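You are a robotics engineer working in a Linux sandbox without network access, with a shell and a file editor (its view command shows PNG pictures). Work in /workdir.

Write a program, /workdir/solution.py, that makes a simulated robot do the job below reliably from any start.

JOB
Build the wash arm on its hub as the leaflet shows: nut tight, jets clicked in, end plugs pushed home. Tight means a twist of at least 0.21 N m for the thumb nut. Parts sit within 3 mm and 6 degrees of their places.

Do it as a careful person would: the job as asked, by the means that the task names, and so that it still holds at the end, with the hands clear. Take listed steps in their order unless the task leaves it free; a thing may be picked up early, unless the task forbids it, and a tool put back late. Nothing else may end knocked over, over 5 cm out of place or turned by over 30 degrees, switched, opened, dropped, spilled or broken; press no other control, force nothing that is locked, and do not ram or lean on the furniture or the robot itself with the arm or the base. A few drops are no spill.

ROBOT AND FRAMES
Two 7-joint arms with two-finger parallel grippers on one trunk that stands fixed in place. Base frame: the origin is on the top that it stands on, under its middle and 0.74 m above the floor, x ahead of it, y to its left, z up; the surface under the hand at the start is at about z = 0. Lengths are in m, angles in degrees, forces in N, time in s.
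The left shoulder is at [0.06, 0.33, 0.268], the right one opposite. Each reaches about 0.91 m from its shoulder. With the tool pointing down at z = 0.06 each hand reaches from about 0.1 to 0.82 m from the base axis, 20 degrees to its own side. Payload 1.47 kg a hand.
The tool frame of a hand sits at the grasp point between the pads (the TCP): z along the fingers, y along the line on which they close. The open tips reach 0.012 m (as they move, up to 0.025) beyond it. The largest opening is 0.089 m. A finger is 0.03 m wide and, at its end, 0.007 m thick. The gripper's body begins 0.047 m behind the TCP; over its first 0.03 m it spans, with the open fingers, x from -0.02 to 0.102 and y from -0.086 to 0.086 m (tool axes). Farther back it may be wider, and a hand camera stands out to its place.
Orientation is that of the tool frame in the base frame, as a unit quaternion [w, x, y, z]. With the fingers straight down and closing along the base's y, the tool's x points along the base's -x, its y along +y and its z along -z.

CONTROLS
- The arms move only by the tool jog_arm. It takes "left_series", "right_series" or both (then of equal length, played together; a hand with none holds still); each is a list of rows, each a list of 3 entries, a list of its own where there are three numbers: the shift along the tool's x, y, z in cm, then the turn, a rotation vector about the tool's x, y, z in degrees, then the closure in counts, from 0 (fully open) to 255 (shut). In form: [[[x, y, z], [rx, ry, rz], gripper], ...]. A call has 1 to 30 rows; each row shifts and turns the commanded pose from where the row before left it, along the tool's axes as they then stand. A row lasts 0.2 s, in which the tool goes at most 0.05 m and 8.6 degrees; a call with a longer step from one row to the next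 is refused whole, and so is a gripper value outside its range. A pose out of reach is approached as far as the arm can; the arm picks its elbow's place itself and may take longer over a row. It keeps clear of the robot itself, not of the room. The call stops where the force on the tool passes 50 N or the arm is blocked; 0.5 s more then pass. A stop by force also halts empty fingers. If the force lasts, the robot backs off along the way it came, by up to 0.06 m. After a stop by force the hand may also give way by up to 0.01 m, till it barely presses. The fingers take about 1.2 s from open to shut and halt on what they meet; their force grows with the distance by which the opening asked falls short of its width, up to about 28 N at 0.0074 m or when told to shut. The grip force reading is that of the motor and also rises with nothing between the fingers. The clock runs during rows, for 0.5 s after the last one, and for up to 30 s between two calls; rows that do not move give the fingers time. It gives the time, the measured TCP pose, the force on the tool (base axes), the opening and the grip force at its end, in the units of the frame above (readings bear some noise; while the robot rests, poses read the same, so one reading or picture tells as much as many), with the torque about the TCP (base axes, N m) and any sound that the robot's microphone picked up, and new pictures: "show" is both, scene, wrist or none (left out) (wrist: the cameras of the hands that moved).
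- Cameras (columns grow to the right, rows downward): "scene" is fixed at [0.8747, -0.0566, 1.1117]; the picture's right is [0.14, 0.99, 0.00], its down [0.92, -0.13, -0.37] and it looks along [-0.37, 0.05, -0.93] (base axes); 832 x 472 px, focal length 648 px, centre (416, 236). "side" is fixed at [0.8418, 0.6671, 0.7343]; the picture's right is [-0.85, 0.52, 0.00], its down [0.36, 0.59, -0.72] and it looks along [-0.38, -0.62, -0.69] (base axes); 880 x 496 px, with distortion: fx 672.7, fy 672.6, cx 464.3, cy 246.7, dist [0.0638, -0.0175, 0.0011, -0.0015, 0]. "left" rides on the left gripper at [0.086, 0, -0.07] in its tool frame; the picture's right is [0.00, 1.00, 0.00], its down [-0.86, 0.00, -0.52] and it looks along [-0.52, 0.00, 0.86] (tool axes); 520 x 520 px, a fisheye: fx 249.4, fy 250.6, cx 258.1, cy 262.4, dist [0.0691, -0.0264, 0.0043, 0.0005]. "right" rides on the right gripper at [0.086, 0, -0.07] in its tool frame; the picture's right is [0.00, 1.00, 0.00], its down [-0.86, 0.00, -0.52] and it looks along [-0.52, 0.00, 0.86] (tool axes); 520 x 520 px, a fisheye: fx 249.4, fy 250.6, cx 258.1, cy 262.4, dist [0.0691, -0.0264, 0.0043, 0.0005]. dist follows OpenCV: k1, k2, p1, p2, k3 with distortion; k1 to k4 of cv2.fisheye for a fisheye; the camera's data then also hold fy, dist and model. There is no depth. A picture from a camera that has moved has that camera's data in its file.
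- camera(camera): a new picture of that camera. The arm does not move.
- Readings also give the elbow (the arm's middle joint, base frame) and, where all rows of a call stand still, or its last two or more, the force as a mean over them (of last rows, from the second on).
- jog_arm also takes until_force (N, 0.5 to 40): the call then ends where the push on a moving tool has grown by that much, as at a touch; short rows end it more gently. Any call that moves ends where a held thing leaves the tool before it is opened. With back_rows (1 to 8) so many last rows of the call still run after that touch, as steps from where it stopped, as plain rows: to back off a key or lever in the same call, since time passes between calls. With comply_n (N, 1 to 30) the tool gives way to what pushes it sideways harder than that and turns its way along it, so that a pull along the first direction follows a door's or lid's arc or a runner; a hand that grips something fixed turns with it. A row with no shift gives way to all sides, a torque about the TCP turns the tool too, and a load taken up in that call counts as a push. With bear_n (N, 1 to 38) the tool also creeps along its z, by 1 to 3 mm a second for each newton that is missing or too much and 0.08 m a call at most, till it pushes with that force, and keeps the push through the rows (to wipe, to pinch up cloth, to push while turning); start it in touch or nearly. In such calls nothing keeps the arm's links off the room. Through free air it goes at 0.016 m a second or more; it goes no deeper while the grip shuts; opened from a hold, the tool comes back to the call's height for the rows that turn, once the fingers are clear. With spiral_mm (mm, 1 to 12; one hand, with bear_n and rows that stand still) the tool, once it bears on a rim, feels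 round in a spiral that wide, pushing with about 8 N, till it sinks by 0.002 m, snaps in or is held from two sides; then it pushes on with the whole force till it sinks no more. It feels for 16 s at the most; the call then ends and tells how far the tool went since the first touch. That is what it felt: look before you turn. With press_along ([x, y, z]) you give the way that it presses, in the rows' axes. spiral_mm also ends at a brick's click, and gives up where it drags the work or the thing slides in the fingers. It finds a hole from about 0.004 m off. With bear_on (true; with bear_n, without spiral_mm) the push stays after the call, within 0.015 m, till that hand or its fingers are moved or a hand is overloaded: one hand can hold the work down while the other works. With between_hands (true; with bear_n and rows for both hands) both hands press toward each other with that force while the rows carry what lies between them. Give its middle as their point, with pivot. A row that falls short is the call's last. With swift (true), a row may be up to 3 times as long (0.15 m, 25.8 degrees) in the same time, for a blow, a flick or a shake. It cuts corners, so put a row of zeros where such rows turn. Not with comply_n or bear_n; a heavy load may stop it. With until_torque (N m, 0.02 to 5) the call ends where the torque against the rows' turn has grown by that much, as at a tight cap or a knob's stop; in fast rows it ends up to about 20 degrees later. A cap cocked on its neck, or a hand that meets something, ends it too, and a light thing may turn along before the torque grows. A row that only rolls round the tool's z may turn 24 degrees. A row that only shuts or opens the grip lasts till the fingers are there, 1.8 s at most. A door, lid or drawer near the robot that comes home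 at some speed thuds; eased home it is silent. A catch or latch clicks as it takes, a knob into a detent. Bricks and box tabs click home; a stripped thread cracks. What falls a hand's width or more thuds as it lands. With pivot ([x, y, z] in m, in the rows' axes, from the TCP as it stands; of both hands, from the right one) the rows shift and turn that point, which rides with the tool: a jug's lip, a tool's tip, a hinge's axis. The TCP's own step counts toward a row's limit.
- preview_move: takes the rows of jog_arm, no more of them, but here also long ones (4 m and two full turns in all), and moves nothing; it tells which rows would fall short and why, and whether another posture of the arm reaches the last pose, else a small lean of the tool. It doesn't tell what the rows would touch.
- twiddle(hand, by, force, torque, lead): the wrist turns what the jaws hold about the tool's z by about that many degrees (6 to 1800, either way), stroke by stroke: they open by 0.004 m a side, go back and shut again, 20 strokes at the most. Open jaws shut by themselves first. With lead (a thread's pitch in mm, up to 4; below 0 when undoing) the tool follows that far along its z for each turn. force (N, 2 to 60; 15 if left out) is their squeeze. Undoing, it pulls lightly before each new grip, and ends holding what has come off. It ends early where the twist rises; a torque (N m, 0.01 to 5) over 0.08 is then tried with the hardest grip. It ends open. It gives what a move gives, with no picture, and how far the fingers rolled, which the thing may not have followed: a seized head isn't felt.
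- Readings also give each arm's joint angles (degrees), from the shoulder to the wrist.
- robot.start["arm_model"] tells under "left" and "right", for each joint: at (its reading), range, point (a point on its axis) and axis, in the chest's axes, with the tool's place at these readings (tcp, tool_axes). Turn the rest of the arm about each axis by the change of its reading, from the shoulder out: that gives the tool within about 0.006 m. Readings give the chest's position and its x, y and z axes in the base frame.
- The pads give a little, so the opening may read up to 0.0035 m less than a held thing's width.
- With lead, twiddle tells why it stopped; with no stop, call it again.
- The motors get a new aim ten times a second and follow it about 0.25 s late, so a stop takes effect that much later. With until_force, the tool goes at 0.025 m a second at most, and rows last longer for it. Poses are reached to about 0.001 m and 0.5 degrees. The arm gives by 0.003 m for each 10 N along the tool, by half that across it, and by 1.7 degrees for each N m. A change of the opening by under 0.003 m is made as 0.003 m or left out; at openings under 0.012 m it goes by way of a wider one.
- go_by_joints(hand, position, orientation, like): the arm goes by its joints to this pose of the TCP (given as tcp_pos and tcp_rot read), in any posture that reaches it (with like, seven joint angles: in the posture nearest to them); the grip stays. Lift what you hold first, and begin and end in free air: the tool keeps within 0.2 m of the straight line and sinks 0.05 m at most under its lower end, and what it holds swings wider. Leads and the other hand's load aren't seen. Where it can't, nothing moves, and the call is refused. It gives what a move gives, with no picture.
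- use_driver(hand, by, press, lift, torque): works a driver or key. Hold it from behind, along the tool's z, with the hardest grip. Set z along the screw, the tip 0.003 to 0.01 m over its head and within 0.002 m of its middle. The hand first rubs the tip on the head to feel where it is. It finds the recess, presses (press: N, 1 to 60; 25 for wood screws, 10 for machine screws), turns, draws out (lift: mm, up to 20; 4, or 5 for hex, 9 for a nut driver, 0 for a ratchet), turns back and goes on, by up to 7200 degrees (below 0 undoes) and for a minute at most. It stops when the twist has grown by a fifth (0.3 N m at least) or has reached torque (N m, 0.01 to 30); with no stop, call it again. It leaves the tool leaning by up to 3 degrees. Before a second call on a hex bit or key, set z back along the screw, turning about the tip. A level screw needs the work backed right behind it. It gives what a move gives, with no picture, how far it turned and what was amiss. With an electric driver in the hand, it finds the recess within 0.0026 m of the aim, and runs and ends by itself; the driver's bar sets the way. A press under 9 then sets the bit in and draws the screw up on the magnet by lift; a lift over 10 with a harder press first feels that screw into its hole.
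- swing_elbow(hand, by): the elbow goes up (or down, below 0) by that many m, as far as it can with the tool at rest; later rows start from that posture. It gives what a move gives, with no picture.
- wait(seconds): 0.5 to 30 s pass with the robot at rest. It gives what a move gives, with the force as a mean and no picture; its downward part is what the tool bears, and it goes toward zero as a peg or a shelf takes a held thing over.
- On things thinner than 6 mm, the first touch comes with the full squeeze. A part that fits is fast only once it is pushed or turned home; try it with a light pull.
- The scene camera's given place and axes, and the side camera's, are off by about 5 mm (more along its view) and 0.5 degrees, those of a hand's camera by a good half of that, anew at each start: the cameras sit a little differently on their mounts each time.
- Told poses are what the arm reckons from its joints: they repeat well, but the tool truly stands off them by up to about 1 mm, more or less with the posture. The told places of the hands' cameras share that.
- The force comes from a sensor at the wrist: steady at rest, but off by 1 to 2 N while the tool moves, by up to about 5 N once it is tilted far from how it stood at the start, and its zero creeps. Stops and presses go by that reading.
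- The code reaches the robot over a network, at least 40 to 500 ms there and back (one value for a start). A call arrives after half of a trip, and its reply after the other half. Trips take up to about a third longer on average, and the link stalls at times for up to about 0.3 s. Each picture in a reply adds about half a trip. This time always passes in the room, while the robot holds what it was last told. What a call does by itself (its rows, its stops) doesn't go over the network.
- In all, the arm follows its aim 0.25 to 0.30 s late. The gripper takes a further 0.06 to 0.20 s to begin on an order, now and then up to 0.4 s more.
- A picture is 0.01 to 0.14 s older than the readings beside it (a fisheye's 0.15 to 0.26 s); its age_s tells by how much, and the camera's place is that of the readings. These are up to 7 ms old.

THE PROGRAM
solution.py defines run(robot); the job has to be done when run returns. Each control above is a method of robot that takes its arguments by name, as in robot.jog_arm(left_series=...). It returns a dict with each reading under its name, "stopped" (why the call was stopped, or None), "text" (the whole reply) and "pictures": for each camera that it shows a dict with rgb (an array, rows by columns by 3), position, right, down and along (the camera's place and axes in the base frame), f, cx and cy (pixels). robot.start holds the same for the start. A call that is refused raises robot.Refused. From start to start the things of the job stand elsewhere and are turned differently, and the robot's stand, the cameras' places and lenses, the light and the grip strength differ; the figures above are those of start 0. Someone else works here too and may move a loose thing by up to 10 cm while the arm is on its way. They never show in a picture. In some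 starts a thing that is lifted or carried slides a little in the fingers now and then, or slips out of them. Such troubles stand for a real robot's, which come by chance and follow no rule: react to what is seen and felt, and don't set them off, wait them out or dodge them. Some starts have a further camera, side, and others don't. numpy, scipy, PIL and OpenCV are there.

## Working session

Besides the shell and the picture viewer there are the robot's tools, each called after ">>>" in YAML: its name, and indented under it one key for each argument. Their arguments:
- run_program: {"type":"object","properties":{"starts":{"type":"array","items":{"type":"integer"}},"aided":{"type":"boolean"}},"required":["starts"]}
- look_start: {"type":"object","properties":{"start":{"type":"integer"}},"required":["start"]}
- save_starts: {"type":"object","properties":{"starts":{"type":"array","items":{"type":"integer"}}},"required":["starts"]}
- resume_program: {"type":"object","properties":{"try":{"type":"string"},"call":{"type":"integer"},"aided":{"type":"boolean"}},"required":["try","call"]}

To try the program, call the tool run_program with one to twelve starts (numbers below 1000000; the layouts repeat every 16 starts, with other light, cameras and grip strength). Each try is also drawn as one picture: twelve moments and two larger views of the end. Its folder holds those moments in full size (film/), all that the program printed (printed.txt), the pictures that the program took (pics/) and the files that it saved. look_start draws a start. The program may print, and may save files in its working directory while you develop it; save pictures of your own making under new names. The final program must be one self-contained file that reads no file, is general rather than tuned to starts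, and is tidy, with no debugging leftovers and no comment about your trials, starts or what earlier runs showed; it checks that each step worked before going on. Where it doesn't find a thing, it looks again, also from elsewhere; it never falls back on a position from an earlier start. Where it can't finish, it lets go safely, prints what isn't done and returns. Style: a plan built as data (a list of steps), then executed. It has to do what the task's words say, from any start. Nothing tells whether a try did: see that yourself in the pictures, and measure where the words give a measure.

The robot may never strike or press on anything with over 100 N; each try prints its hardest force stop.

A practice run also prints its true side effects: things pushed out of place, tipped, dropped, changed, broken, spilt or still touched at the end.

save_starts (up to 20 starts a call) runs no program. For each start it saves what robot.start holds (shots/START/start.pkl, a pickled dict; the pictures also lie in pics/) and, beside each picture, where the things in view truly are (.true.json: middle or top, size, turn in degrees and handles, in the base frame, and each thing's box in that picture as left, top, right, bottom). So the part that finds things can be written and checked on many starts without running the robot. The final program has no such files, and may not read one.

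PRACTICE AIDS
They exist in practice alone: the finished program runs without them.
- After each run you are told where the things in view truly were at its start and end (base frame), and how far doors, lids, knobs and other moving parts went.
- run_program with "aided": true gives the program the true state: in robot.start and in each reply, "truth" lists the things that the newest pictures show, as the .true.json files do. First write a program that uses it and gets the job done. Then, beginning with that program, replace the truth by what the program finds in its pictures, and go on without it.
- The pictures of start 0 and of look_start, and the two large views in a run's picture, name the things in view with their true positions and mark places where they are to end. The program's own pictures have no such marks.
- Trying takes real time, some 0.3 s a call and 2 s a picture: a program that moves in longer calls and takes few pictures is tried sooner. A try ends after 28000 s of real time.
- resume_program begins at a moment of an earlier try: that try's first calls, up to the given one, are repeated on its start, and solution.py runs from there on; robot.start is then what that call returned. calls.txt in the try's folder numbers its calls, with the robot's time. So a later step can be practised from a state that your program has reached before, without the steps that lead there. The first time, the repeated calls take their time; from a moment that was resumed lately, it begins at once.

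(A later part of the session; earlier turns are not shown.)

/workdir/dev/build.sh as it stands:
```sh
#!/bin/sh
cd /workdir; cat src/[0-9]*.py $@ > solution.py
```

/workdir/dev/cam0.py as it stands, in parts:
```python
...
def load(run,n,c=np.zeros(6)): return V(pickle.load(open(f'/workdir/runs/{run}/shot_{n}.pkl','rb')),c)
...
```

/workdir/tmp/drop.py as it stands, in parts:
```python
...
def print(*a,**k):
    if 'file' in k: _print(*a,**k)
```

```bash
cd /workdir && grep -n -B14 -A6 "fingers met" runs/037_start1201/log.txt | cut -c1-200
```

```text
241-[314 1001s c256 r1509]    part blue jet [610.7 201.1   8.1] t90 h115.1 s2.03 ERR[-0.3  0.1  0.1] (t90 y116.0)
242-[315 1004s c257 r1513]    part blue jet [610.5 201.3   8.2] t90 h115.1 s1.99 ERR[-0.5  0.3  0.2] (t90 y116.0)
243-[318 1010s c258 r1517]    feel 4 short 0.5 F[0.7 0.2 0.1]
244-[320 1014s c258 r1520]    took w22.9 (plan 23.9) load [ 0.3  0.  18.2] ax[-42.5 -90.5  -0.1]
245-[320 1014s c258 r1521]   > lay_down
246-[320 1014s c258 r1521]   route left [451.6  61.5  27.2] z[ 0. -0. -1.] cam0 w24 o38 cost0.2 q[ 42   6   1 125   0  49  43]
247-[323 1022s c258 r1528]     * jog_arm stopped in row 9 (left hand): the force on the tool changed by as much 
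248-[323 1022s c258 r1528]    feel 3 short 2.4 F[0.5 0.  0.6]
249-[327 1029s c259 r1536]    part blue jet [455.6  61.9   8.3] t90 h115.1 s2.02 ERR[ 0.6 -0.1  0.3] (t90 y26.0)
250-[327 1029s c262 r1541]   route right [450.1  73.5  26.9] z[ 0.  0. -1.] cam115 w16 o30 cost2.9 q[ 42  11   0 118   0  50 -72]
251-[335 1050s c262 r1554]    part blue jet [455.6  61.4   8.3] t90 h115.1 s1.96 ERR[ 0.6 -0.6  0.3] (t90 y26.0)
252-[336 1053s c264 r1557]    part blue jet [455.6  61.4   8.3] t90 h115.1 s2.06 ERR[ 0.6 -0.6  0.3] (t90 y26.0)
253-[338 1058s c264 r1561]     * jog_arm stopped in row 9 (right hand): the force on the tool changed by as muc 
254-[338 1058s c264 r1561]    feel 4 short 10.8 F[ 0.  -0.3  0.5]
255:[338 1058s c264 r1561] SETBACK the fingers met something on their way to the blue jet < close_on < take < fetch < fit_part < carry_out < attempt < run < run
256-[338 1058s c264 r1561]   > let_go
257-[339 1061s c264 r1563] STEP fit the middle jet on the first side
258-[339 1061s c267 r1567]   route right [450.1  73.   26.9] z[ 0. -0. -1.] cam115 w16 o30 cost3.2 q[ 40  28   0  93   0  58 -76]
259-[341 1066s c267 r1571]    part blue jet [455.7  61.2   8.4] t90 h115.1 s1.95 ERR[ 0.7 -0.8  0.4] (t90 y26.0)
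260-[342 1069s c269 r1574]    part blue jet [455.7  61.3   8.3] t90 h115.1 s2.04 ERR[ 0.7 -0.7  0.3] (t90 y26.0)
261-[344 1074s c269 r1578]     * jog_arm stopped in row 9 (right hand): the force on the tool changed by as muc 
262-[344 1074s c269 r1578]    feel 4 short 11.1 F[-0.2 -0.3 -0.2]
263:[344 1074s c269 r1578] SETBACK the fingers met something on their way to the blue jet < close_on < take < fetch < fit_part < carry_out < attempt < run < run
264-[344 1074s c269 r1578]   > let_go
265-[345 1077s c269 r1580] STEP fit the middle jet on the first side
266-[345 1077s c270 r1580]   route right [434.5  40.1  70. ] z[ 0. -0. -1.] cam45 w75 o89 cost0.3 q[ 41   7  -2 122   0  51  -7]
267-[350 1087s c271 r1589]    part blue jet [454.8  61.6   8.3] t90 h115.1 s2.03 ERR[-0.2 -0.4  0.3] (t90 y26.0)
268-[350 1087s c271 r1589]   > regrip
269-[350 1087s c275 r1594]   route left [454.2  62.9  26.9] z[ 0.  0. -1.] cam115 w16 o30 cost1.7 q[ 64  23 -36 106  16  55 136]
```

```bash
cd /workdir && sed -n 269,290p runs/037_start1201/log.txt | cut -c1-200; grep -n "hub rotor\|hub hub" runs/037_start1201/log.txt | sed -n '20,24p' | cut -c1-160; grep -n "^33[6-9] \|^34[2-4] " runs/037_start1201/full.txt | cut -c1-420; sed -n 1,25p runs/037_start1201/log.txt | cut -c1-170
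```

```text
[350 1087s c275 r1594]   route left [454.2  62.9  26.9] z[ 0.  0. -1.] cam115 w16 o30 cost1.7 q[ 64  23 -36 106  16  55 136]
[358 1110s c275 r1608]    part blue jet [455.6  61.7   8.3] t90 h115.1 s2.00 ERR[ 0.6 -0.3  0.3] (t90 y26.0)
[359 1113s c277 r1612]    part blue jet [455.6  61.8   8.2] t90 h115.1 s2.10 ERR[ 0.6 -0.2  0.2] (t90 y26.0)
[361 1118s c277 r1616]    feel 4 short 0.7 F[0.  0.1 0.5]
[363 1122s c277 r1619]    took w16.0 (plan 16.0) load [-1.2  0.  18.1] ax[100.   -0.1   0.1]
[363 1122s c277 r1619]   > lay_down
[363 1122s c277 r1619]   route left [554.8  62.7  27.2] z[ 0.  0. -1.] cam90 w16 o30 cost0.5 q[ 37  20  -1 106   0  54 125]
[366 1129s c277 r1625]     * jog_arm stopped in row 9 (left hand): the force on the tool changed by as much 
[366 1129s c277 r1625]    feel 3 short 1.7 F[0.5 0.2 0.8]
[370 1136s c279 r1632]    part blue jet [551.8  61.7   7.9] t90 h90.1 s2.12 ERR[-0.2 -0.3 -0.1] (t90 y1.0)
[370 1136s c281 r1634]   route right [551.8  74.5  26.5] z[ 0.  0. -1.] cam90 w16 o30 cost2.9 q[ 38  23   1 101   0  56 -51]
[378 1158s c282 r1647]    part blue jet [551.9  61.2   7.9] t90 h90.1 s1.99 ERR[-0.1 -0.8 -0.1] (t90 y1.0)
[379 1160s c283 r1651]    part blue jet [551.9  61.2   7.8] t90 h90.1 s2.09 ERR[-0.1 -0.8 -0.2] (t90 y1.0)
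[381 1166s c284 r1655]    feel 4 short 0.3 F[-0.1 -0.3  0.2]
[383 1170s c284 r1658]    took w16.0 (plan 16.0) load [-12.9   0.   18.8] ax[100.   -0.3  -0.3]
[383 1170s c284 r1658]   route right [599.3 -82.4  84.9] z[ 0.2  1.  -0. ] cam76 w16 o24 cost1.8 q[  27   29  -35  130  105  100 -152]
[388 1178s c285 r1668]    hub rotor [515.9 -67.7  -0. ] t0 h1.4 s0.74
[388 1178s c285 r1668]    hub rotor [515.6 -67.7  -0. ] t0 h1.4 s0.68
[388 1178s c286 r1668]    load [-12.9   0.   19.3] ax[100.   -0.   -1.7] blue jet [ 540.2 -117.2  156.1] t1 h-96.7 s0.53 ERR[ 0.2  0.8 -0.9] (t0 y-103.0)
[389 1182s c286 r1672]    hub rotor [515.6 -67.7  -0. ] t0 h1.4 s0.64
[389 1182s c286 r1672]    hub rotor [515.1 -67.8  -0. ] t0 h1.5 s0.58
[389 1182s c286 r1673]    load [-12.9   0.   19.3] ax[100.   -0.   -2.7] blue jet [604.6 -66.1  89.2] t1 h-116.9 s0.57 ERR[-0.4 -0.1 -0.8] (t1 y-103.0)
108:[176 531s c188 r853]    hub rotor [514.1 -66.9   0. ] t0 h-0.4 s0.62
112:[179 535s c188 r860]    hub rotor [514.3 -67.2   0. ] t0 h-0.4 s0.63
116:[182 539s c188 r867]    hub rotor [514.2 -67.2   0. ] t0 h-0.4 s0.60
120:[185 543s c188 r876]    hub rotor [514.1 -67.2   0. ] t0 h-0.4 s0.61
125:[192 555s c189 r892]    hub rotor [514.4 -67.2   0. ] t0 h-0.4 s0.63
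334:336 r jog_arm {'right_series': 7, 'show': 'wrist'} [450.6  73.   62. ] E [0.4 0.1 0.1] 0.1 F [ 0.1 -0.4  0.1] q [ 43  29   3 106  -2  45 -68] 
335:337 r jog_arm {'right_series': 1} [450.5  72.9  62. ] E [ 0.4 -0.1  0.1] 0.1 F [ 0.1 -0.3  0.2] q [ 43  29   3 106  -2  45 -68] 
336:338 r jog_arm {'right_series': 9, 'until_force': 4} [450.   72.8  37.7] E [-0.1 -0.2 10.8] 0.0 F [ 0.  -0.3  0.5] q [ 43  32   4 106  -3  42 -67] stopped in row 9 (right hand): the force on the tool changed by as much as was asked; the commanded pose now lies on the row's line, as far along as the tool got
337:339 r jog_arm {'right_series': 7} [450.1  72.9 139.6] E [ 0.1  0.1 -0.3] 0.1 F [-0.1 -0.4 -0.6] q [ 42  22   5 103  -2  55 -68] 
340:342 r jog_arm {'right_series': 7, 'show': 'wrist'} [450.4  72.8  61.9] E [ 0.1  0.  -0.1] 0.1 F [ 0.4 -0.2  0.1] q [ 43  29   3 106  -2  45 -68] 
341:343 r jog_arm {'right_series': 1} [450.5  72.8  62. ] E [ 0.3 -0.1  0.1] 0.1 F [ 0.3 -0.4  0.2] q [ 43  29   3 106  -2  45 -68] 
342:344 r jog_arm {'right_series': 9, 'until_force': 4} [450.8  73.2  38. ] E [ 0.6  0.3 11.1] 0.0 F [-0.2 -0.3 -0.2] q [ 43  32   3 106  -3  42 -67] stopped in row 9 (right hand): the force on the tool changed by as much as was asked; the commanded pose now lies on the row's line, as far along as the tool got
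[0 0s c0 r0] STEP check the hand cameras
[6 14s c1 r15]   mount [-0.7  0.2 -1.8] 0.97
[13 29s c1 r29]   mount [-3.1 -0.3  1.7] 0.99
[14 32s c1 r32] STEP find the hub and the parts
[15 32s c26 r113]   route right [401.5 204.4 110. ] z[ 0. -0. -1.] cam45 w75 o89 cost0.4 q[63 27  0 87  0 66 18]
[20 69s c27 r136]   route left [521.5 247.4 110. ] z[-0. -0. -1.] cam-45 w75 o89 cost0.4 q[  5   1  -4 122   0  57 -44]
[27 83s c49 r236] STEP fit the bearing ring
[27 83s c59 r272]   route left [459.9 174.9  43.8] z[-0. -0. -1.] cam0 w36 o50 cost0.7 q[ 27  -5   3 138   0  46  30]
[30 119s c59 r297]    part ring [460.  175.   22.4] t0 h50.8 s1.47 ERR[ 0.  -0.  -0.6] (t0 y90.0)
[31 121s c60 r301]    part ring [459.9 174.7  22.5] t0 h5.2 s1.51 ERR[-0.1 -0.3 -0.5] (t0 y90.0)
[33 127s c61 r306]    feel 4 short 0.7 F[0.  0.  0.2]
[35 130s c61 r312]    took w35.9 (plan 35.6) load [ 0.   0.  21.1] ax[   0.    0. -100.]
[35 130s c61 r312]   route left [519.3 -68.5  57.6] z[ 0.  0. -1.] cam0 w36 o50 cost0.2 q[ 42  15  -2 106   1  59  40]
[36 133s c61 r315]     * go_by_joints stopped (left hand): the held thing left the tool; the commanded pose  heard: thud | stopped (left hand): the held thing left the to
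[36 133s c61 r315] SETBACK the ring slipped out of the fingers < call < go_by_joints < go < start_on < approach < seat_part < fit_part < carry_out
[36 133s c61 r315]   > let_go
[36 133s c61 r315] STEP fit the bearing ring
[36 133s c61 r315]   > seek
[36 133s c62 r315]   route left [430. 175. 130.] z[ 0. -0. -1.] cam0 w75 o89 cost0.2 q[ 27 -16   5 137   2  59  31]
[40 141s c68 r331]   route left [420.  171.5 130. ] z[ 0. -0. -1.] cam0 w75 o89 cost0.1 q[ 28 -17   6 138   2  60  32]
[43 153s c75 r348]   route left [570.  171.5 130. ] z[ 0. -0. -1.] cam0 w75 o89 cost0.1 q[ 15   2  -2 118   0  60  13]
[46 164s c82 r367]   route right [278.8 150.3 130. ] z[ 0. -0. -1.] cam45 w75 o89 cost0.4 q[ 61   0   1 120   0  60  17]
[53 188s c89 r394]   route right [430. 175. 130.] z[ 0. -0. -1.] cam0 w75 o89 cost0.2 q[56 17 -1 98  0 65 55]
[56 200s c96 r413]   route right [420.  171.5 130. ] z[ 0. -0. -1.] cam0 w75 o89 cost0.1 q[ 57  16  -1 100   0  64  55]
[59 212s c104 r439]   route left [578.8 192.7 130. ] z[-0. -0. -1.] cam-45 w75 o89 cost0.4 q[ 16   1   1 119   0  60 -28]
```

```bash
cd /workdir && sh dev/build.sh && python3 -c "import ast;ast.parse(open('solution.py').read())" && wc solution.py && grep -n "truth\|pickle\|open(" solution.py; cp solution.py snap/solution_041_plain.py; df -h /workdir | tail -1
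```

```text
  2398  14260 113922 solution.py
/dev/vda        252G  3.0G   79G   4% /
```

>>> run_program:
  starts: [3015,3011,3018,3019,3021,3023,3008,3010,3012,3014]

```text
start 3015: the program ran to its end; ended at 2070 s after 809 calls; force stops 0; side effects: none; picture: runs/041_start3015/film.png
truly, at the start (base frame, m): wash arm hub middle [0.462, 0.073, 0.047], turned -141.0 degrees; bearing ring middle [0.46, 0.275, 0.023], turned 90.0 degrees; wash arm middle [0.406, -0.283, 0.026], turned 116.0 degrees; end plug middle [0.4, 0.295, 0.029], turned -90.0 degrees; end plug middle [0.4, 0.365, 0.029], turned 90.0 degrees; brass spacer middle [0.603, 0.359, 0.014], turned 141.0 degrees; blue jet middle [0.511, 0.229, 0.008], turned 143.0 degrees; blue jet middle [0.515, 0.33, 0.021], turned 90.0 degrees; red jet middle [0.563, 0.236, 0.008], turned -4.0 degrees; blue jet middle [0.368, 0.427, 0.008], turned 73.0 degrees; blue jet middle [0.612, 0.425, 0.008], turned 6.0 degrees; red jet middle [0.515, 0.28, 0.021], turned 90.0 degrees; thumb nut middle [0.481, 0.458, 0.009], turned -131.0 degrees; yellow drying board middle [0.476, -0.269, 0.008], turned 99.0 degrees; green drying board middle [0.48, 0.33, 0.013], turned 90.0 degrees; glass holder middle [0.26, 0.597, 0.035], turned 90.0 degrees
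truly, at the end (base frame, m): wash arm hub middle [0.46, 0.082, 0.047], turned -139.0 degrees; bearing ring middle [0.46, 0.082, 0.035], turned 90.0 degrees; wash arm middle [0.461, 0.082, 0.055], turned -123.0 degrees; end plug middle [0.371, -0.057, 0.055], turned -123.0 degrees; end plug middle [0.551, 0.22, 0.055], turned 57.0 degrees; brass spacer middle [0.46, 0.083, 0.076], turned 99.0 degrees; blue jet middle [0.412, 0.007, 0.069], turned -69.0 degrees; blue jet middle [0.434, 0.042, 0.069], turned 173.0 degrees; red jet middle [0.39, -0.027, 0.069], turned 4.0 degrees; blue jet middle [0.509, 0.157, 0.069], turned 175.0 degrees; blue jet middle [0.487, 0.122, 0.069], turned 176.0 degrees; red jet middle [0.531, 0.191, 0.069], turned 149.0 degrees; thumb nut middle [0.46, 0.082, 0.088], turned -136.0 degrees
Could not tighten the thumb nut: the nut does not come tight.
Could not push both end plugs home: the push met no firm stop.
The wash arm is built.

start 3011: the program ran to its end; ended at 1776 s after 619 calls; force stops 0; side effects: none; picture: runs/041_start3011/film.png
truly, at the start (base frame, m): wash arm hub middle [0.442, -0.501, 0.047], turned 78.0 degrees; bearing ring middle [0.416, -0.3, 0.023], turned -156.0 degrees; wash arm middle [0.485, -0.86, 0.025], turned 80.0 degrees; end plug middle [0.35, -0.255, 0.029], turned -90.0 degrees; end plug middle [0.35, -0.185, 0.029], turned 90.0 degrees; brass spacer middle [0.471, -0.312, 0.015], turned -76.0 degrees; blue jet middle [0.515, -0.22, 0.021], turned 90.0 degrees; blue jet middle [0.465, -0.22, 0.021], turned 90.0 degrees; red jet middle [0.557, -0.294, 0.011], turned -77.0 degrees; blue jet middle [0.559, -0.15, 0.008], turned 66.0 degrees; blue jet middle [0.515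, -0.17, 0.021], turned 90.0 degrees; red jet middle [0.528, -0.319, 0.008], turned -76.0 degrees; thumb nut middle [0.37, -0.122, 0.013], turned 73.0 degrees; blue saucer middle [0.33, 0.05, 0.018], turned 90.0 degrees; glass holder middle [0.21, 0.047, 0.035], turned 90.0 degrees; green drying board middle [0.43, -0.22, 0.013], turned 90.0 degrees
truly, at the end (base frame, m): wash arm hub middle [0.442, -0.502, 0.047], turned 77.0 degrees; bearing ring middle [0.442, -0.502, 0.035], turned -154.0 degrees; wash arm middle [0.442, -0.501, 0.055], turned -89.0 degrees; end plug middle [0.444, -0.666, 0.055], turned -89.0 degrees; end plug middle [0.44, -0.336, 0.055], turned 91.0 degrees; brass spacer middle [0.443, -0.501, 0.076], turned 87.0 degrees; blue jet middle [0.442, -0.453, 0.069], turned -151.0 degrees; blue jet middle [0.443, -0.549, 0.069], turned -178.0 degrees; red jet middle [0.443, -0.631, 0.069], turned -15.0 degrees; blue jet middle [0.443, -0.59, 0.069], turned -14.0 degrees; blue jet middle [0.441, -0.412, 0.069], turned 172.0 degrees; red jet middle [0.441, -0.371, 0.069], turned -165.0 degrees; thumb nut middle [0.442, -0.502, 0.088], turned 78.0 degrees
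The wash arm is built.

start 3018: the program ran to its end; ended at 1493 s after 590 calls; force stops 0; side effects: none; picture: runs/041_start3018/film.png
truly, at the start (base frame, m): wash arm hub middle [0.484, -0.496, 0.047], turned 92.0 degrees; bearing ring middle [0.41, -0.223, 0.023], turned 167.0 degrees; wash arm middle [0.398, -0.766, 0.025], turned 43.0 degrees; end plug middle [0.344, -0.242, 0.029], turned -18.0 degrees; end plug middle [0.35, -0.185, 0.029], turned 90.0 degrees; brass spacer middle [0.473, -0.127, 0.014], turned 54.0 degrees; blue jet middle [0.558, -0.214, 0.008], turned 160.0 degrees; blue jet middle [0.408, -0.314, 0.008], turned 1.0 degrees; red jet middle [0.515, -0.27, 0.021], turned 90.0 degrees; blue jet middle [0.465, -0.17, 0.021], turned 90.0 degrees; blue jet middle [0.302, -0.122, 0.008], turned -146.0 degrees; red jet middle [0.465, -0.27, 0.021], turned 90.0 degrees; thumb nut middle [0.41, -0.165, 0.027], turned 90.0 degrees; blue saucer middle [0.33, 0.05, 0.018], turned 90.0 degrees; wash arm leaflet middle [0.109, -0.676, 0.133], turned 95.0 degrees; green drying board middle [0.43, -0.22, 0.013], turned 90.0 degrees
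truly, at the end (base frame, m): wash arm hub middle [0.483, -0.496, 0.047], turned 92.0 degrees; bearing ring middle [0.483, -0.496, 0.035], turned 167.0 degrees; wash arm middle [0.484, -0.496, 0.055], turned 91.0 degrees; end plug middle [0.481, -0.331, 0.055], turned 91.0 degrees; end plug middle [0.486, -0.661, 0.055], turned -89.0 degrees; brass spacer middle [0.483, -0.496, 0.076], turned 97.0 degrees; blue jet middle [0.485, -0.585, 0.069], turned 4.0 degrees; blue jet middle [0.482, -0.407, 0.069], turned -171.0 degrees; red jet middle [0.485, -0.626, 0.069], turned 137.0 degrees; blue jet middle [0.483, -0.448, 0.069], turned -178.0 degrees; blue jet middle [0.484, -0.544, 0.069], turned 47.0 degrees; red jet middle [0.482, -0.366, 0.069], turned -163.0 degrees; thumb nut middle [0.483, -0.496, 0.088], turned 86.0 degrees
The wash arm is built.

start 3019: the program ran to its end; ended at 2047 s after 670 calls; force stops 0; side effects: none; picture: runs/041_start3019/film.png
truly, at the start (base frame, m): wash arm hub middle [0.433, -0.567, 0.047], turned 88.0 degrees; bearing ring middle [0.4, -0.285, 0.023], turned 105.0 degrees; wash arm middle [0.455, -0.861, 0.026], turned 96.0 degrees; end plug middle [0.353, -0.345, 0.02], turned -52.0 degrees; end plug middle [0.302, -0.227, 0.029], turned -126.0 degrees; brass spacer middle [0.386, -0.232, 0.022], turned 105.0 degrees; blue jet middle [0.56, -0.247, 0.008], turned 98.0 degrees; blue jet middle [0.44, -0.218, 0.021], turned 105.0 degrees; red jet middle [0.56, -0.287, 0.008], turned 79.0 degrees; blue jet middle [0.427, -0.17, 0.021], turned 105.0 degrees; blue jet middle [0.452, -0.114, 0.008], turned 90.0 degrees; red jet middle [0.452, -0.267, 0.021], turned 105.0 degrees; thumb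 nut middle [0.373, -0.179, 0.027], turned 105.0 degrees; blue saucer middle [0.33, 0.05, 0.018], turned 90.0 degrees; red napkin middle [0.482, 0.227, 0.028], its own corners [[0.503, 0.197, 0.001], [0.484, 0.351, 0.001], [0.386, 0.163, 0.027], [0.468, 0.078, 0.009]], 21% lying open; wash arm leaflet middle [0.095, -0.614, 0.133], turned 94.0 degrees
truly, at the end (base frame, m): wash arm hub middle [0.431, -0.564, 0.047], turned 87.0 degrees; bearing ring middle [0.43, -0.565, 0.035], turned 102.0 degrees; wash arm middle [0.431, -0.564, 0.055], turned -82.0 degrees; end plug middle [0.455, -0.727, 0.055], turned -82.0 degrees; end plug middle [0.406, -0.401, 0.055], turned 98.0 degrees; brass spacer middle [0.431, -0.565, 0.076], turned 108.0 degrees; blue jet middle [0.424, -0.517, 0.069], turned -5.0 degrees; blue jet middle [0.418, -0.476, 0.069], turned -155.0 degrees; red jet middle [0.45, -0.693, 0.069], turned 23.0 degrees; blue jet middle [0.438, -0.612, 0.069], turned 98.0 degrees; blue jet middle [0.444, -0.652, 0.069], turned 9.0 degrees; red jet middle [0.412, -0.435, 0.069], turned 173.0 degrees; thumb nut middle [0.431, -0.564, 0.088], turned -28.0 degrees
Could not fit the first end plug: no hand can get there.
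The wash arm is built.

start 3021: the program ran to its end; ended at 1742 s after 622 calls; force stops 0; side effects: none; picture: runs/041_start3021/film.png
truly, at the start (base frame, m): wash arm hub middle [0.418, -0.581, 0.047], turned -123.0 degrees; bearing ring middle [0.525, -0.227, 0.023], turned 176.0 degrees; wash arm middle [0.418, -0.865, 0.025], turned 36.0 degrees; end plug middle [0.35, -0.255, 0.029], turned -90.0 degrees; end plug middle [0.35, -0.185, 0.029], turned 90.0 degrees; brass spacer middle [0.41, -0.22, 0.022], turned 90.0 degrees; blue jet middle [0.506, -0.316, 0.008], turned -148.0 degrees; blue jet middle [0.368, -0.319, 0.008], turned 158.0 degrees; red jet middle [0.515, -0.27, 0.021], turned 90.0 degrees; blue jet middle [0.465, -0.17, 0.021], turned 90.0 degrees; blue jet middle [0.515, -0.17, 0.021], turned 90.0 degrees; red jet middle [0.465, -0.27, 0.021], turned 90.0 degrees; thumb nut middle [0.41, -0.165, 0.027], turned 90.0 degrees; blue saucer middle [0.33, 0.05, 0.018], turned 90.0 degrees; red napkin middle [0.482, 0.227, 0.028], its own corners [[0.503, 0.197, 0.001], [0.484, 0.351, 0.001], [0.386, 0.163, 0.027], [0.468, 0.078, 0.009]], 21% lying open; green drying board middle [0.43, -0.22, 0.013], turned 90.0 degrees
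truly, at the end (base frame, m): wash arm hub middle [0.417, -0.578, 0.047], turned -124.0 degrees; bearing ring middle [0.417, -0.579, 0.035], turned -164.0 degrees; wash arm middle [0.417, -0.578, 0.055], turned 104.0 degrees; end plug middle [0.377, -0.418, 0.055], turned 104.0 degrees; end plug middle [0.457, -0.738, 0.055], turned -76.0 degrees; brass spacer middle [0.417, -0.578, 0.076], turned 82.0 degrees; blue jet middle [0.439, -0.664, 0.069], turned 44.0 degrees; blue jet middle [0.396, -0.492, 0.069], turned 143.0 degrees; red jet middle [0.449, -0.704, 0.069], turned 148.0 degrees; blue jet middle [0.406, -0.532, 0.069], turned -164.0 degrees; blue jet middle [0.429, -0.625, 0.069], turned -169.0 degrees; red jet middle [0.386, -0.452, 0.069], turned -163.0 degrees; thumb nut middle [0.417, -0.578, 0.088], turned -53.0 degrees
Could not fit the bearing ring: the ring slipped out of the fingers.
Could not fit the middle jet on the second side: it found no way there; nothing moved.
The wash arm is built.

start 3023: the program ran to its end; ended at 2054 s after 721 calls; force stops 0; side effects: none; picture: runs/041_start3023/film.png
truly, at the start (base frame, m): wash arm hub middle [0.403, -0.489, 0.047], turned -143.0 degrees; bearing ring middle [0.562, -0.277, 0.013], turned 89.0 degrees; wash arm middle [0.481, -0.78, 0.025], turned -132.0 degrees; end plug middle [0.359, -0.291, 0.029], turned 85.0 degrees; end plug middle [0.344, -0.173, 0.029], turned 178.0 degrees; brass spacer middle [0.54, -0.23, 0.022], turned 89.0 degrees; blue jet middle [0.3, -0.225, 0.008], turned -19.0 degrees; blue jet middle [0.393, -0.118, 0.008], turned 0.0 degrees; red jet middle [0.515, -0.27, 0.021], turned 90.0 degrees; blue jet middle [0.465, -0.17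, 0.021], turned 90.0 degrees; blue jet middle [0.515, -0.17, 0.021], turned 90.0 degrees; red jet middle [0.509, -0.322, 0.008], turned 26.0 degrees; thumb nut middle [0.328, -0.122, 0.013], turned -176.0 degrees; blue saucer middle [0.33, 0.05, 0.018], turned 90.0 degrees; green drying board middle [0.43, -0.22, 0.013], turned 90.0 degrees; glass holder middle [0.21, 0.047, 0.035], turned 90.0 degrees
truly, at the end (base frame, m): wash arm hub middle [0.403, -0.49, 0.047], turned -143.0 degrees; bearing ring middle [0.403, -0.489, 0.035], turned 0.0 degrees; wash arm middle [0.403, -0.49, 0.055], turned -76.0 degrees; end plug middle [0.364, -0.329, 0.055], turned 104.0 degrees; end plug middle [0.442, -0.65, 0.055], turned -76.0 degrees; brass spacer middle [0.403, -0.49, 0.076], turned 48.0 degrees; blue jet middle [0.424, -0.576, 0.069], turned 51.0 degrees; blue jet middle [0.382, -0.403, 0.069], turned -22.0 degrees; red jet middle [0.433, -0.616, 0.069], turned 23.0 degrees; blue jet middle [0.414, -0.536, 0.069], turned 13.0 degrees; blue jet middle [0.391, -0.443, 0.069], turned 30.0 degrees; red jet middle [0.372, -0.363, 0.069], turned -27.0 degrees; thumb nut middle [0.403, -0.49, 0.088], turned 134.0 degrees
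Could not fit the second end plug: no hand can get there.
Could not fit the second end plug: no hand can get there.
Could not fit the second end plug: no hand can get there.
The wash arm is built.

start 3008: the program ran to its end; ended at 1727 s after 671 calls; force stops 0; side effects: none; picture: runs/041_start3008/film.png
truly, at the start (base frame, m): wash arm hub middle [0.425, -0.094, 0.047], turned 121.0 degrees; bearing ring middle [0.461, 0.228, 0.023], turned -36.0 degrees; wash arm middle [0.529, -0.385, 0.025], turned 52.0 degrees; end plug middle [0.4, 0.195, 0.029], turned -90.0 degrees; end plug middle [0.4, 0.265, 0.029], turned 90.0 degrees; brass spacer middle [0.586, 0.138, 0.014], turned -51.0 degrees; blue jet middle [0.565, 0.23, 0.021], turned 90.0 degrees; blue jet middle [0.434, 0.133, 0.008], turned -117.0 degrees; red jet middle [0.565, 0.18, 0.021], turned 90.0 degrees; blue jet middle [0.568, 0.329, 0.008], turned 121.0 degrees; blue jet middle [0.611, 0.298, 0.008], turned -80.0 degrees; red jet middle [0.515, 0.18, 0.021], turned 90.0 degrees; thumb nut middle [0.46, 0.285, 0.027], turned 90.0 degrees; green drying board middle [0.48, 0.23, 0.013], turned 90.0 degrees; blue saucer middle [0.38, 0.5, 0.018], turned 90.0 degrees; glass holder middle [0.26, 0.497, 0.035], turned 90.0 degrees
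truly, at the end (base frame, m): wash arm hub middle [0.424, -0.094, 0.047], turned 121.0 degrees; bearing ring middle [0.424, -0.094, 0.035], turned -37.0 degrees; wash arm middle [0.425, -0.094, 0.055], turned 94.0 degrees; end plug middle [0.414, 0.07, 0.055], turned 94.0 degrees; end plug middle [0.436, -0.259, 0.055], turned -86.0 degrees; brass spacer middle [0.425, -0.095, 0.076], turned -148.0 degrees; blue jet middle [0.428, -0.142, 0.069], turned 45.0 degrees; blue jet middle [0.421, -0.046, 0.069], turned 137.0 degrees; red jet middle [0.433, -0.224, 0.069], turned 112.0 degrees; blue jet middle [0.419, -0.005, 0.069], turned 106.0 degrees; blue jet middle [0.431, -0.183, 0.069], turned -26.0 degrees; red jet middle [0.416, 0.035, 0.069], turned 20.0 degrees; thumb nut middle [0.424, -0.094, 0.088], turned 113.0 degrees
Could not fit the wash arm: the arm slipped out of the fingers.
Could not fit the middle jet on the second side: the blue jet is not where it was.
Could not fit the middle jet on the second side: the blue jet is not where it was.
Could not fit the middle jet on the second side: the blue jet is not where it was.
Could not fit the outer jet on the first side: the red jet slipped out of the fingers.
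The wash arm is built.

start 3010: the program ran to its end; ended at 4434 s after 1765 calls; force stops 0; side effects: none; picture: runs/041_start3010/film.png
truly, at the start (base frame, m): wash arm hub middle [0.539, -0.129, 0.047], turned -32.0 degrees; bearing ring middle [0.529, 0.17, 0.023], turned -67.0 degrees; wash arm middle [0.527, -0.401, 0.025], turned 52.0 degrees; end plug middle [0.4, 0.195, 0.029], turned -90.0 degrees; end plug middle [0.4, 0.265, 0.029], turned 90.0 degrees; brass spacer middle [0.516, 0.324, 0.014], turned -150.0 degrees; blue jet middle [0.348, 0.3, 0.008], turned -37.0 degrees; blue jet middle [0.608, 0.225, 0.008], turned 46.0 degrees; red jet middle [0.611, 0.134, 0.008], turned -74.0 degrees; blue jet middle [0.611, 0.299, 0.008], turned -4.0 degrees; blue jet middle [0.565, 0.28, 0.021], turned 90.0 degrees; red jet middle [0.604, 0.178, 0.008], turned -84.0 degrees; thumb nut middle [0.512, 0.27, 0.027], turned 169.0 degrees; green drying board middle [0.48, 0.23, 0.013], turned 90.0 degrees; blue saucer middle [0.38, 0.5, 0.018], turned 90.0 degrees; wash arm leaflet middle [0.184, -0.017, 0.133], turned 84.0 degrees
truly, at the end (base frame, m): wash arm hub middle [0.539, -0.129, 0.047], turned -32.0 degrees; bearing ring middle [0.539, -0.13, 0.035], turned -41.0 degrees; wash arm middle [0.539, -0.129, 0.055], turned 44.0 degrees; end plug middle [0.4, 0.195, 0.029], turned -90.0 degrees; end plug middle [0.4, 0.265, 0.029], turned 90.0 degrees; brass spacer middle [0.539, -0.129, 0.076], turned -176.0 degrees; blue jet middle [0.474, -0.191, 0.07], turned 92.0 degrees; blue jet middle [0.603, -0.068, 0.07], turned 163.0 degrees; red jet middle [0.632, -0.04, 0.07], turned 69.0 degrees; blue jet middle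 [0.574, -0.096, 0.07], turned 105.0 degrees; blue jet middle [0.504, -0.163, 0.07], turned -19.0 degrees; red jet middle [0.319, -0.567, -0.654], turned 105.0 degrees; thumb nut middle [0.539, -0.129, 0.088], turned 27.0 degrees
Could not fit the bearing ring: the ring slipped out of the fingers.
Could not fit the thumb nut: the nut slipped out of the fingers.
Could not fit the thumb nut: the nut slipped out of the fingers.
Could not fit the outer jet on the second side: the red jet slipped out of the fingers.
Could not fit the outer jet on the second side: no red jet is to be seen.
Could not fit the outer jet on the second side: no red jet is to be seen.
Could not fit the outer jet on the second side: no red jet is to be seen.
Could not fit the outer jet on the second side: no red jet is to be seen.
Could not fit the outer jet on the second side: no red jet is to be seen.
Could not fit the outer jet on the second side: no red jet is to be seen.
Could not fit the outer jet on the second side: no red jet is to be seen.
Not done: fit the outer jet on the second side; click in the inner jet on the first side; click in the inner jet on the second side; click in the middle jet on the first side; click in the middle jet on the second side; click in the outer jet on the first side; click in the outer jet on the second side; fit the first end plug; fit the second end plug; push both end plugs home; look the wash arm over

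start 3012: the program ran to its end; ended at 1584 s after 649 calls; force stops 0; side effects: none; picture: runs/041_start3012/film.png
truly, at the start (base frame, m): wash arm hub middle [0.535, 0.021, 0.047], turned 169.0 degrees; bearing ring middle [0.46, 0.275, 0.023], turned 90.0 degrees; wash arm middle [0.498, -0.267, 0.026], turned 149.0 degrees; end plug middle [0.4, 0.295, 0.029], turned -90.0 degrees; end plug middle [0.4, 0.365, 0.029], turned 90.0 degrees; brass spacer middle [0.46, 0.33, 0.022], turned 90.0 degrees; blue jet middle [0.565, 0.33, 0.021], turned 90.0 degrees; blue jet middle [0.515, 0.33, 0.021], turned 90.0 degrees; red jet middle [0.565, 0.28, 0.021], turned 90.0 degrees; blue jet middle [0.515, 0.38, 0.021], turned 90.0 degrees; blue jet middle [0.526, 0.424, 0.008], turned -179.0 degrees; red jet middle [0.535, 0.227, 0.008], turned 50.0 degrees; thumb nut middle [0.46, 0.385, 0.027], turned 90.0 degrees; blue saucer middle [0.38, 0.6, 0.018], turned 90.0 degrees; glass holder middle [0.26, 0.597, 0.035], turned 90.0 degrees; white serving board middle [0.285, 0.6, 0.005], turned 90.0 degrees
truly, at the end (base frame, m): wash arm hub middle [0.536, 0.021, 0.047], turned 170.0 degrees; bearing ring middle [0.536, 0.021, 0.035], turned 93.0 degrees; wash arm middle [0.536, 0.021, 0.055], turned -143.0 degrees; end plug middle [0.403, -0.078, 0.055], turned -143.0 degrees; end plug middle [0.668, 0.119, 0.055], turned 37.0 degrees; brass spacer middle [0.536, 0.021, 0.076], turned 91.0 degrees; blue jet middle [0.574, 0.049, 0.069], turned 127.0 degrees; blue jet middle [0.497, -0.008, 0.069], turned 175.0 degrees; red jet middle [0.64, 0.098, 0.069], turned 112.0 degrees; blue jet middle [0.465, -0.032, 0.069], turned -170.0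 degrees; blue jet middle [0.607, 0.074, 0.069], turned 125.0 degrees; red jet middle [0.432, -0.057, 0.069], turned 142.0 degrees; thumb nut middle [0.536, 0.021, 0.088], turned 74.0 degrees
Could not fit the bearing ring: the ring slipped out of the fingers.
Could not fit the inner jet on the second side: the blue jet slipped out of the fingers.
Could not push both end plugs home: the push met no firm stop.
The wash arm is built.

start 3014: the program ran to its end; ended at 1312 s after 513 calls; force stops 0; side effects: none; picture: runs/041_start3014/film.png
truly, at the start (base frame, m): wash arm hub middle [0.454, -0.007, 0.047], turned 95.0 degrees; bearing ring middle [0.444, 0.258, 0.023], turned 100.0 degrees; wash arm middle [0.457, -0.294, 0.026], turned -116.0 degrees; end plug middle [0.386, 0.238, 0.029], turned -59.0 degrees; end plug middle [0.355, 0.385, 0.029], turned -25.0 degrees; brass spacer middle [0.374, 0.311, 0.022], turned -143.0 degrees; blue jet middle [0.538, 0.331, 0.021], turned 100.0 degrees; blue jet middle [0.489, 0.322, 0.021], turned 100.0 degrees; red jet middle [0.547, 0.281, 0.021], turned 100.0 degrees; blue jet middle [0.48, 0.371, 0.021], turned 100.0 degrees; blue jet middle [0.53, 0.38, 0.021], turned 100.0 degrees; red jet middle [0.498, 0.273, 0.021], turned 100.0 degrees; thumb nut middle [0.529, 0.428, 0.012], turned -8.0 degrees; yellow drying board middle [0.481, -0.263, 0.008], turned 75.0 degrees; green drying board middle [0.455, 0.316, 0.013], turned 100.0 degrees; wash arm leaflet middle [0.165, 0.018, 0.133], turned 90.0 degrees
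truly, at the end (base frame, m): wash arm hub middle [0.455, -0.006, 0.047], turned 95.0 degrees; bearing ring middle [0.455, -0.007, 0.035], turned 101.0 degrees; wash arm middle [0.455, -0.006, 0.055], turned -137.0 degrees; end plug middle [0.335, -0.12, 0.055], turned -137.0 degrees; end plug middle [0.575, 0.107, 0.055], turned 43.0 degrees; brass spacer middle [0.455, -0.006, 0.076], turned -98.0 degrees; blue jet middle [0.39, -0.068, 0.069], turned 18.0 degrees; blue jet middle [0.52, 0.055, 0.069], turned 146.0 degrees; red jet middle [0.361, -0.096, 0.069], turned 33.0 degrees; blue jet middle [0.42, -0.039, 0.069], turned 155.0 degrees; blue jet middle [0.49, 0.027, 0.069], turned -1.0 degrees; red jet middle [0.549, 0.083, 0.069], turned 161.0 degrees; thumb nut middle [0.455, -0.006, 0.088], turned -125.0 degrees
The wash arm is built.
```

```bash
cd /workdir; ls runs/041_start3010 runs/041_start3010/film; grep -n -i "left the tool\|thud" runs/041_start3010/calls.txt | cut -c1-260; head -5 runs/041_start3010/calls.txt | cut -c1-300
```

```text
runs/041_start3010:
calls.txt
film
film.png
pics
printed.txt
solution.py

runs/041_start3010/film:
00_0s.png
01_119s.png
02_203s.png
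03_409s.png
04_760s.png
05_1305s.png
06_1609s.png
07_2057s.png
08_2528s.png
09_3477s.png
10_3892s.png
11_4434s.png
1 1.0 s jog_arm
2 5.8 s go_by_joints
3 7.0 s jog_arm
4 9.0 s go_by_joints
5 10.2 s jog_arm
```

View /workdir/runs/041_start3010/film.png

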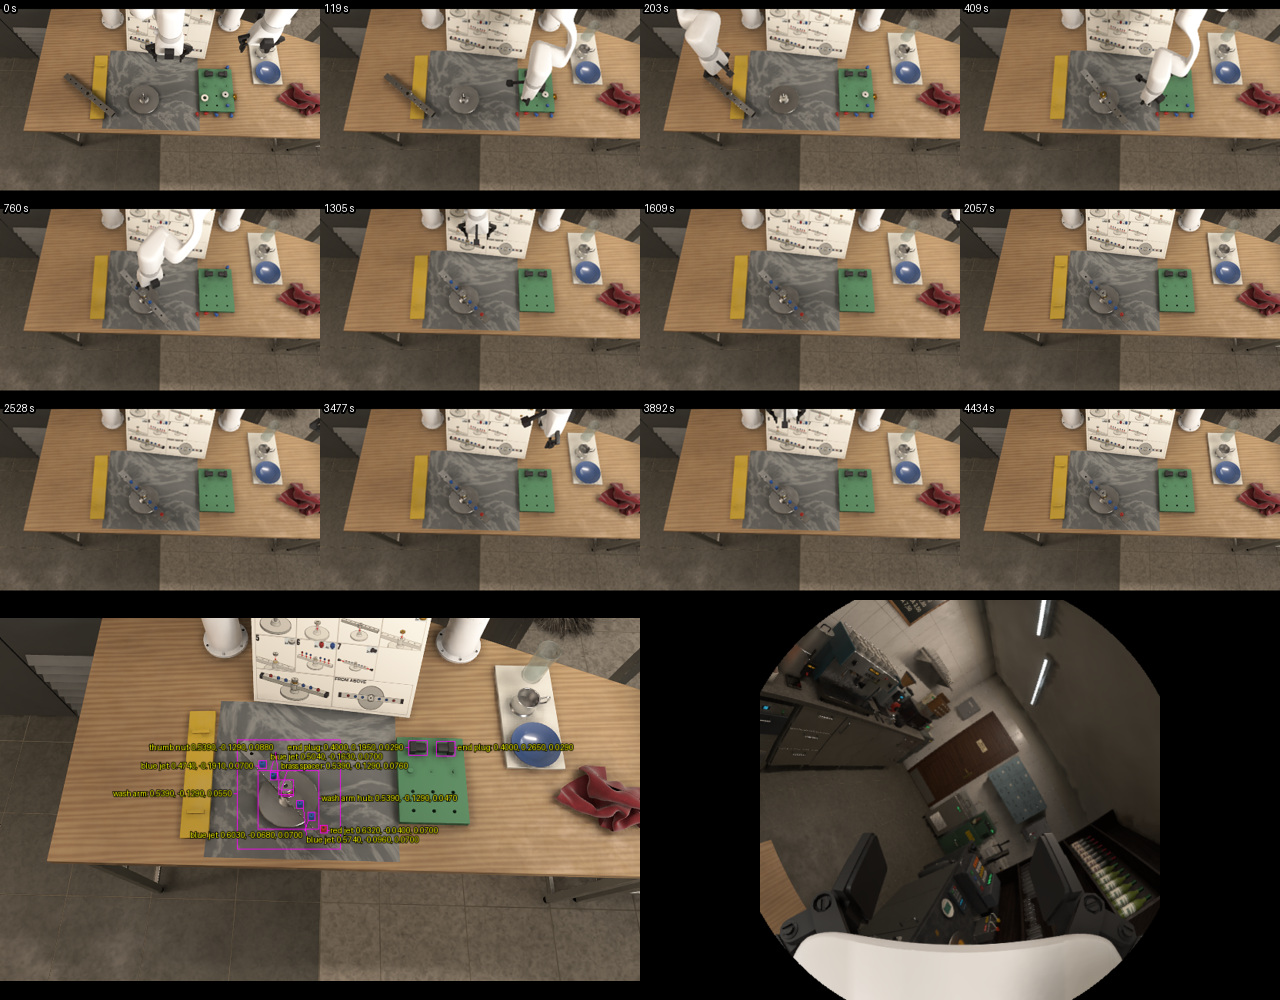

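```bash
cd /workdir && ls runs/041_start3010/pics | wc -l; awk '$2>1000 && $2<1330' runs/041_start3010/calls.txt | tr '\n' ';' | cut -c1-3000; echo; ls runs/041_start3010/pics | grep json | sed -n 130,175p | tr '\n' ' '
```

```text
1582
353 1005.2 s jog_arm;354 1006.0 s jog_arm;355 1008.0 s go_by_joints;356 1009.2 s jog_arm;357 1015.1 s go_by_joints;358 1016.3 s jog_arm;359 1019.5 s jog_arm;360 1022.4 s jog_arm;361 1024.8 s jog_arm;362 1026.2 s jog_arm;363 1028.2 s jog_arm;364 1030.6 s go_by_joints;365 1032.2 s jog_arm;366 1034.9 s jog_arm;367 1036.1 s jog_arm;368 1037.5 s jog_arm;369 1038.9 s jog_arm;370 1040.5 s jog_arm;371 1046.1 s jog_arm;372 1048.8 s jog_arm;373 1051.2 s jog_arm;374 1053.6 s jog_arm;375 1054.8 s jog_arm;376 1056.8 s jog_arm;377 1059.2 s go_by_joints;378 1061.0 s go_by_joints;379 1062.2 s jog_arm;380 1066.3 s jog_arm;381 1067.8 s jog_arm;382 1068.6 s jog_arm;383 1070.4 s jog_arm;384 1071.8 s jog_arm;385 1072.9 s jog_arm;386 1074.3 s jog_arm;387 1075.3 s jog_arm;388 1077.3 s jog_arm;389 1078.7 s jog_arm;390 1080.0 s jog_arm;391 1081.8 s jog_arm;392 1084.5 s jog_arm;393 1087.4 s go_by_joints;394 1088.6 s jog_arm;395 1090.5 s jog_arm;396 1091.5 s jog_arm;397 1099.2 s jog_arm;398 1100.0 s jog_arm;399 1101.6 s go_by_joints;400 1102.8 s jog_arm;401 1105.3 s jog_arm;402 1107.5 s jog_arm;403 1109.9 s jog_arm;404 1111.3 s jog_arm;405 1113.3 s jog_arm;406 1115.6 s go_by_joints;407 1117.2 s jog_arm;408 1120.0 s jog_arm;409 1122.0 s jog_arm;410 1123.4 s jog_arm;411 1124.9 s jog_arm;412 1126.5 s jog_arm;413 1133.3 s go_by_joints;414 1134.8 s go_by_joints;415 1136.3 s go_by_joints;416 1138.8 s go_by_joints;417 1140.5 s go_by_joints;418 1142.1 s go_by_joints;419 1144.1 s jog_arm;420 1147.0 s jog_arm;421 1149.8 s jog_arm;422 1152.1 s jog_arm;423 1153.3 s jog_arm;424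 1155.3 s jog_arm;425 1158.5 s go_by_joints;426 1160.8 s go_by_joints;427 1162.6 s go_by_joints;428 1165.5 s jog_arm;429 1167.8 s go_by_joints;430 1169.0 s jog_arm;431 1170.8 s jog_arm;432 1174.2 s go_by_joints;433 1176.2 s jog_arm;434 1178.0 s jog_arm;435 1182.0 s go_by_joints;436 1183.2 s jog_arm;437 1185.0 s jog_arm;438 1189.7 s go_by_joints;439 1190.9 s jog_arm;440 1192.7 s jog_arm;441 1195.9 s go_by_joints;442 1197.1 s jog_arm;443 1199.0 s jog_arm;444 1202.3 s go_by_joints;445 1203.5 s jog_arm;446 1205.3 s jog_arm;447 1209.3 s go_by_joints;448 1210.5 s jog_arm;449 1212.3 s jog_arm;450 1216.8 s go_by_joints;451 1218.0 s jog_arm;452 1219.9 s jog_arm;453 1223.0 s go_by_joints;454 1224.2 s jog_arm;455 1226.1 s jog_arm;456 1229.2 s go_by_joints;457 1230.4 s jog_arm;458 1232.2 s jog_arm;459 1236.8 s go_by_joints;460 1238.8 s jog_arm;461 1240.6 s jog_arm;462 1245.4 s go_by_joints;463 1246.6 s jog_arm;464 1248.4 s jog_arm;465 1251.8 s go_by_joints;466 1253.0 s jog_arm;467 1254.8 s jog_arm;468 1260.5 s go_by_joints;469 1261.7 s jog_arm;470 1263.5 s jog_arm;471 1269.0 s go_by_joints;472 1270.6 s go_by_joints;473 1273.0 s jog_arm;474 1275.3 s go_by_joints;475 1277.4 s go_by_joints;476 1278.8 s go_by_joints;477 1280.8 s jog_arm;478 1282.6 s jog_arm;479 1287.6 s go_by_joints;480 1288.8 s jog_arm;481 1290.7 s jog_arm;482 1294.8 s go_by_joints;483 1296.0 s jog_arm;484 1297.8 s jog_arm;485 1302.4 s go_by_joints;486 1303.6 s

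1193_left.json 1194_left.json 1196_left.json 1197_left.json 1199_left.json 1200_left.json 1202_left.json 1203_left.json 1205_left.json 1206_left.json 1212_right.json 1213_right.json 1219_left.json 1220_left.json 1222_left.json 1223_left.json 1229_right.json 1230_right.json 1237_left.json 1238_left.json 1240_left.json 1241_left.json 1243_left.json 1244_left.json 1249_right.json 1250_right.json 1252_right.json 1253_right.json 1255_right.json 1256_right.json 1258_right.json 1259_right.json 1261_right.json 1262_right.json 1264_right.json 1265_right.json 1267_right.json 1268_right.json 126_left.json 1270_right.json 1271_right.json 1273_right.json 1274_right.json 1276_right.json 1277_right.json 1279_right.json 
```

```bash
cd /workdir && python3 - <<'E'
import json,glob,os,re
from PIL import Image, ImageDraw
fs=sorted(glob.glob('runs/041_start3010/pics/*.json'),key=lambda f:int(os.path.basename(f).split('_')[0]))
sel=[f for f in fs if 395<=int(os.path.basename(f).split('_')[0])<=440]
ims=[]
for f in sel:
    d=json.load(open(f)); print(os.path.basename(f),[round(x,3) for x in d['position']],[round(x,2) for x in d['along']])
    p=f[:-5]+'.png'
    if not os.path.exists(p): p=f[:-5]+'.jpg'
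    im=Image.open(p).convert('RGB').resize((330,330)); ImageDraw.Draw(im).text((4,4),os.path.basename(f),fill='yellow'); ims.append(im)
W=Image.new('RGB',(330*4,330*((len(ims)+3)//4)))
for i,im in enumerate(ims): W.paste(im,(330*(i%4),330*(i//4)))
W.save('tmp/v.png')
E
```

```text
400_left.json [0.639, 0.195, 0.21] [-0.5, -0.15, -0.85]
402_left.json [0.598, 0.078, 0.21] [0.49, 0.15, -0.86]
403_left.json [0.535, 0.112, 0.132] [0.49, 0.15, -0.86]
412_left.json [0.532, 0.006, 0.127] [0.26, 0.45, -0.86]
414_left.json [0.513, 0.076, 0.211] [0.26, 0.44, -0.86]
415_left.json [0.504, 0.058, 0.21] [0.26, 0.44, -0.86]
416_left.json [0.521, -0.011, 0.133] [0.26, 0.44, -0.86]
424_left.json [0.646, 0.125, 0.256] [0.2, -0.83, -0.52]
425_left.json [0.613, 0.045, 0.19] [0.2, -0.82, -0.53]
429_left.json [0.619, 0.05, 0.184] [0.19, -0.81, -0.55]
434_left.json [0.612, 0.044, 0.192] [0.2, -0.81, -0.55]
436_left.json [0.647, 0.12, 0.255] [0.19, -0.81, -0.55]
439_left.json [0.646, 0.209, 0.22] [-0.37, 0.37, -0.86]
440_left.json [0.645, 0.138, 0.17] [-0.37, 0.37, -0.86]
```

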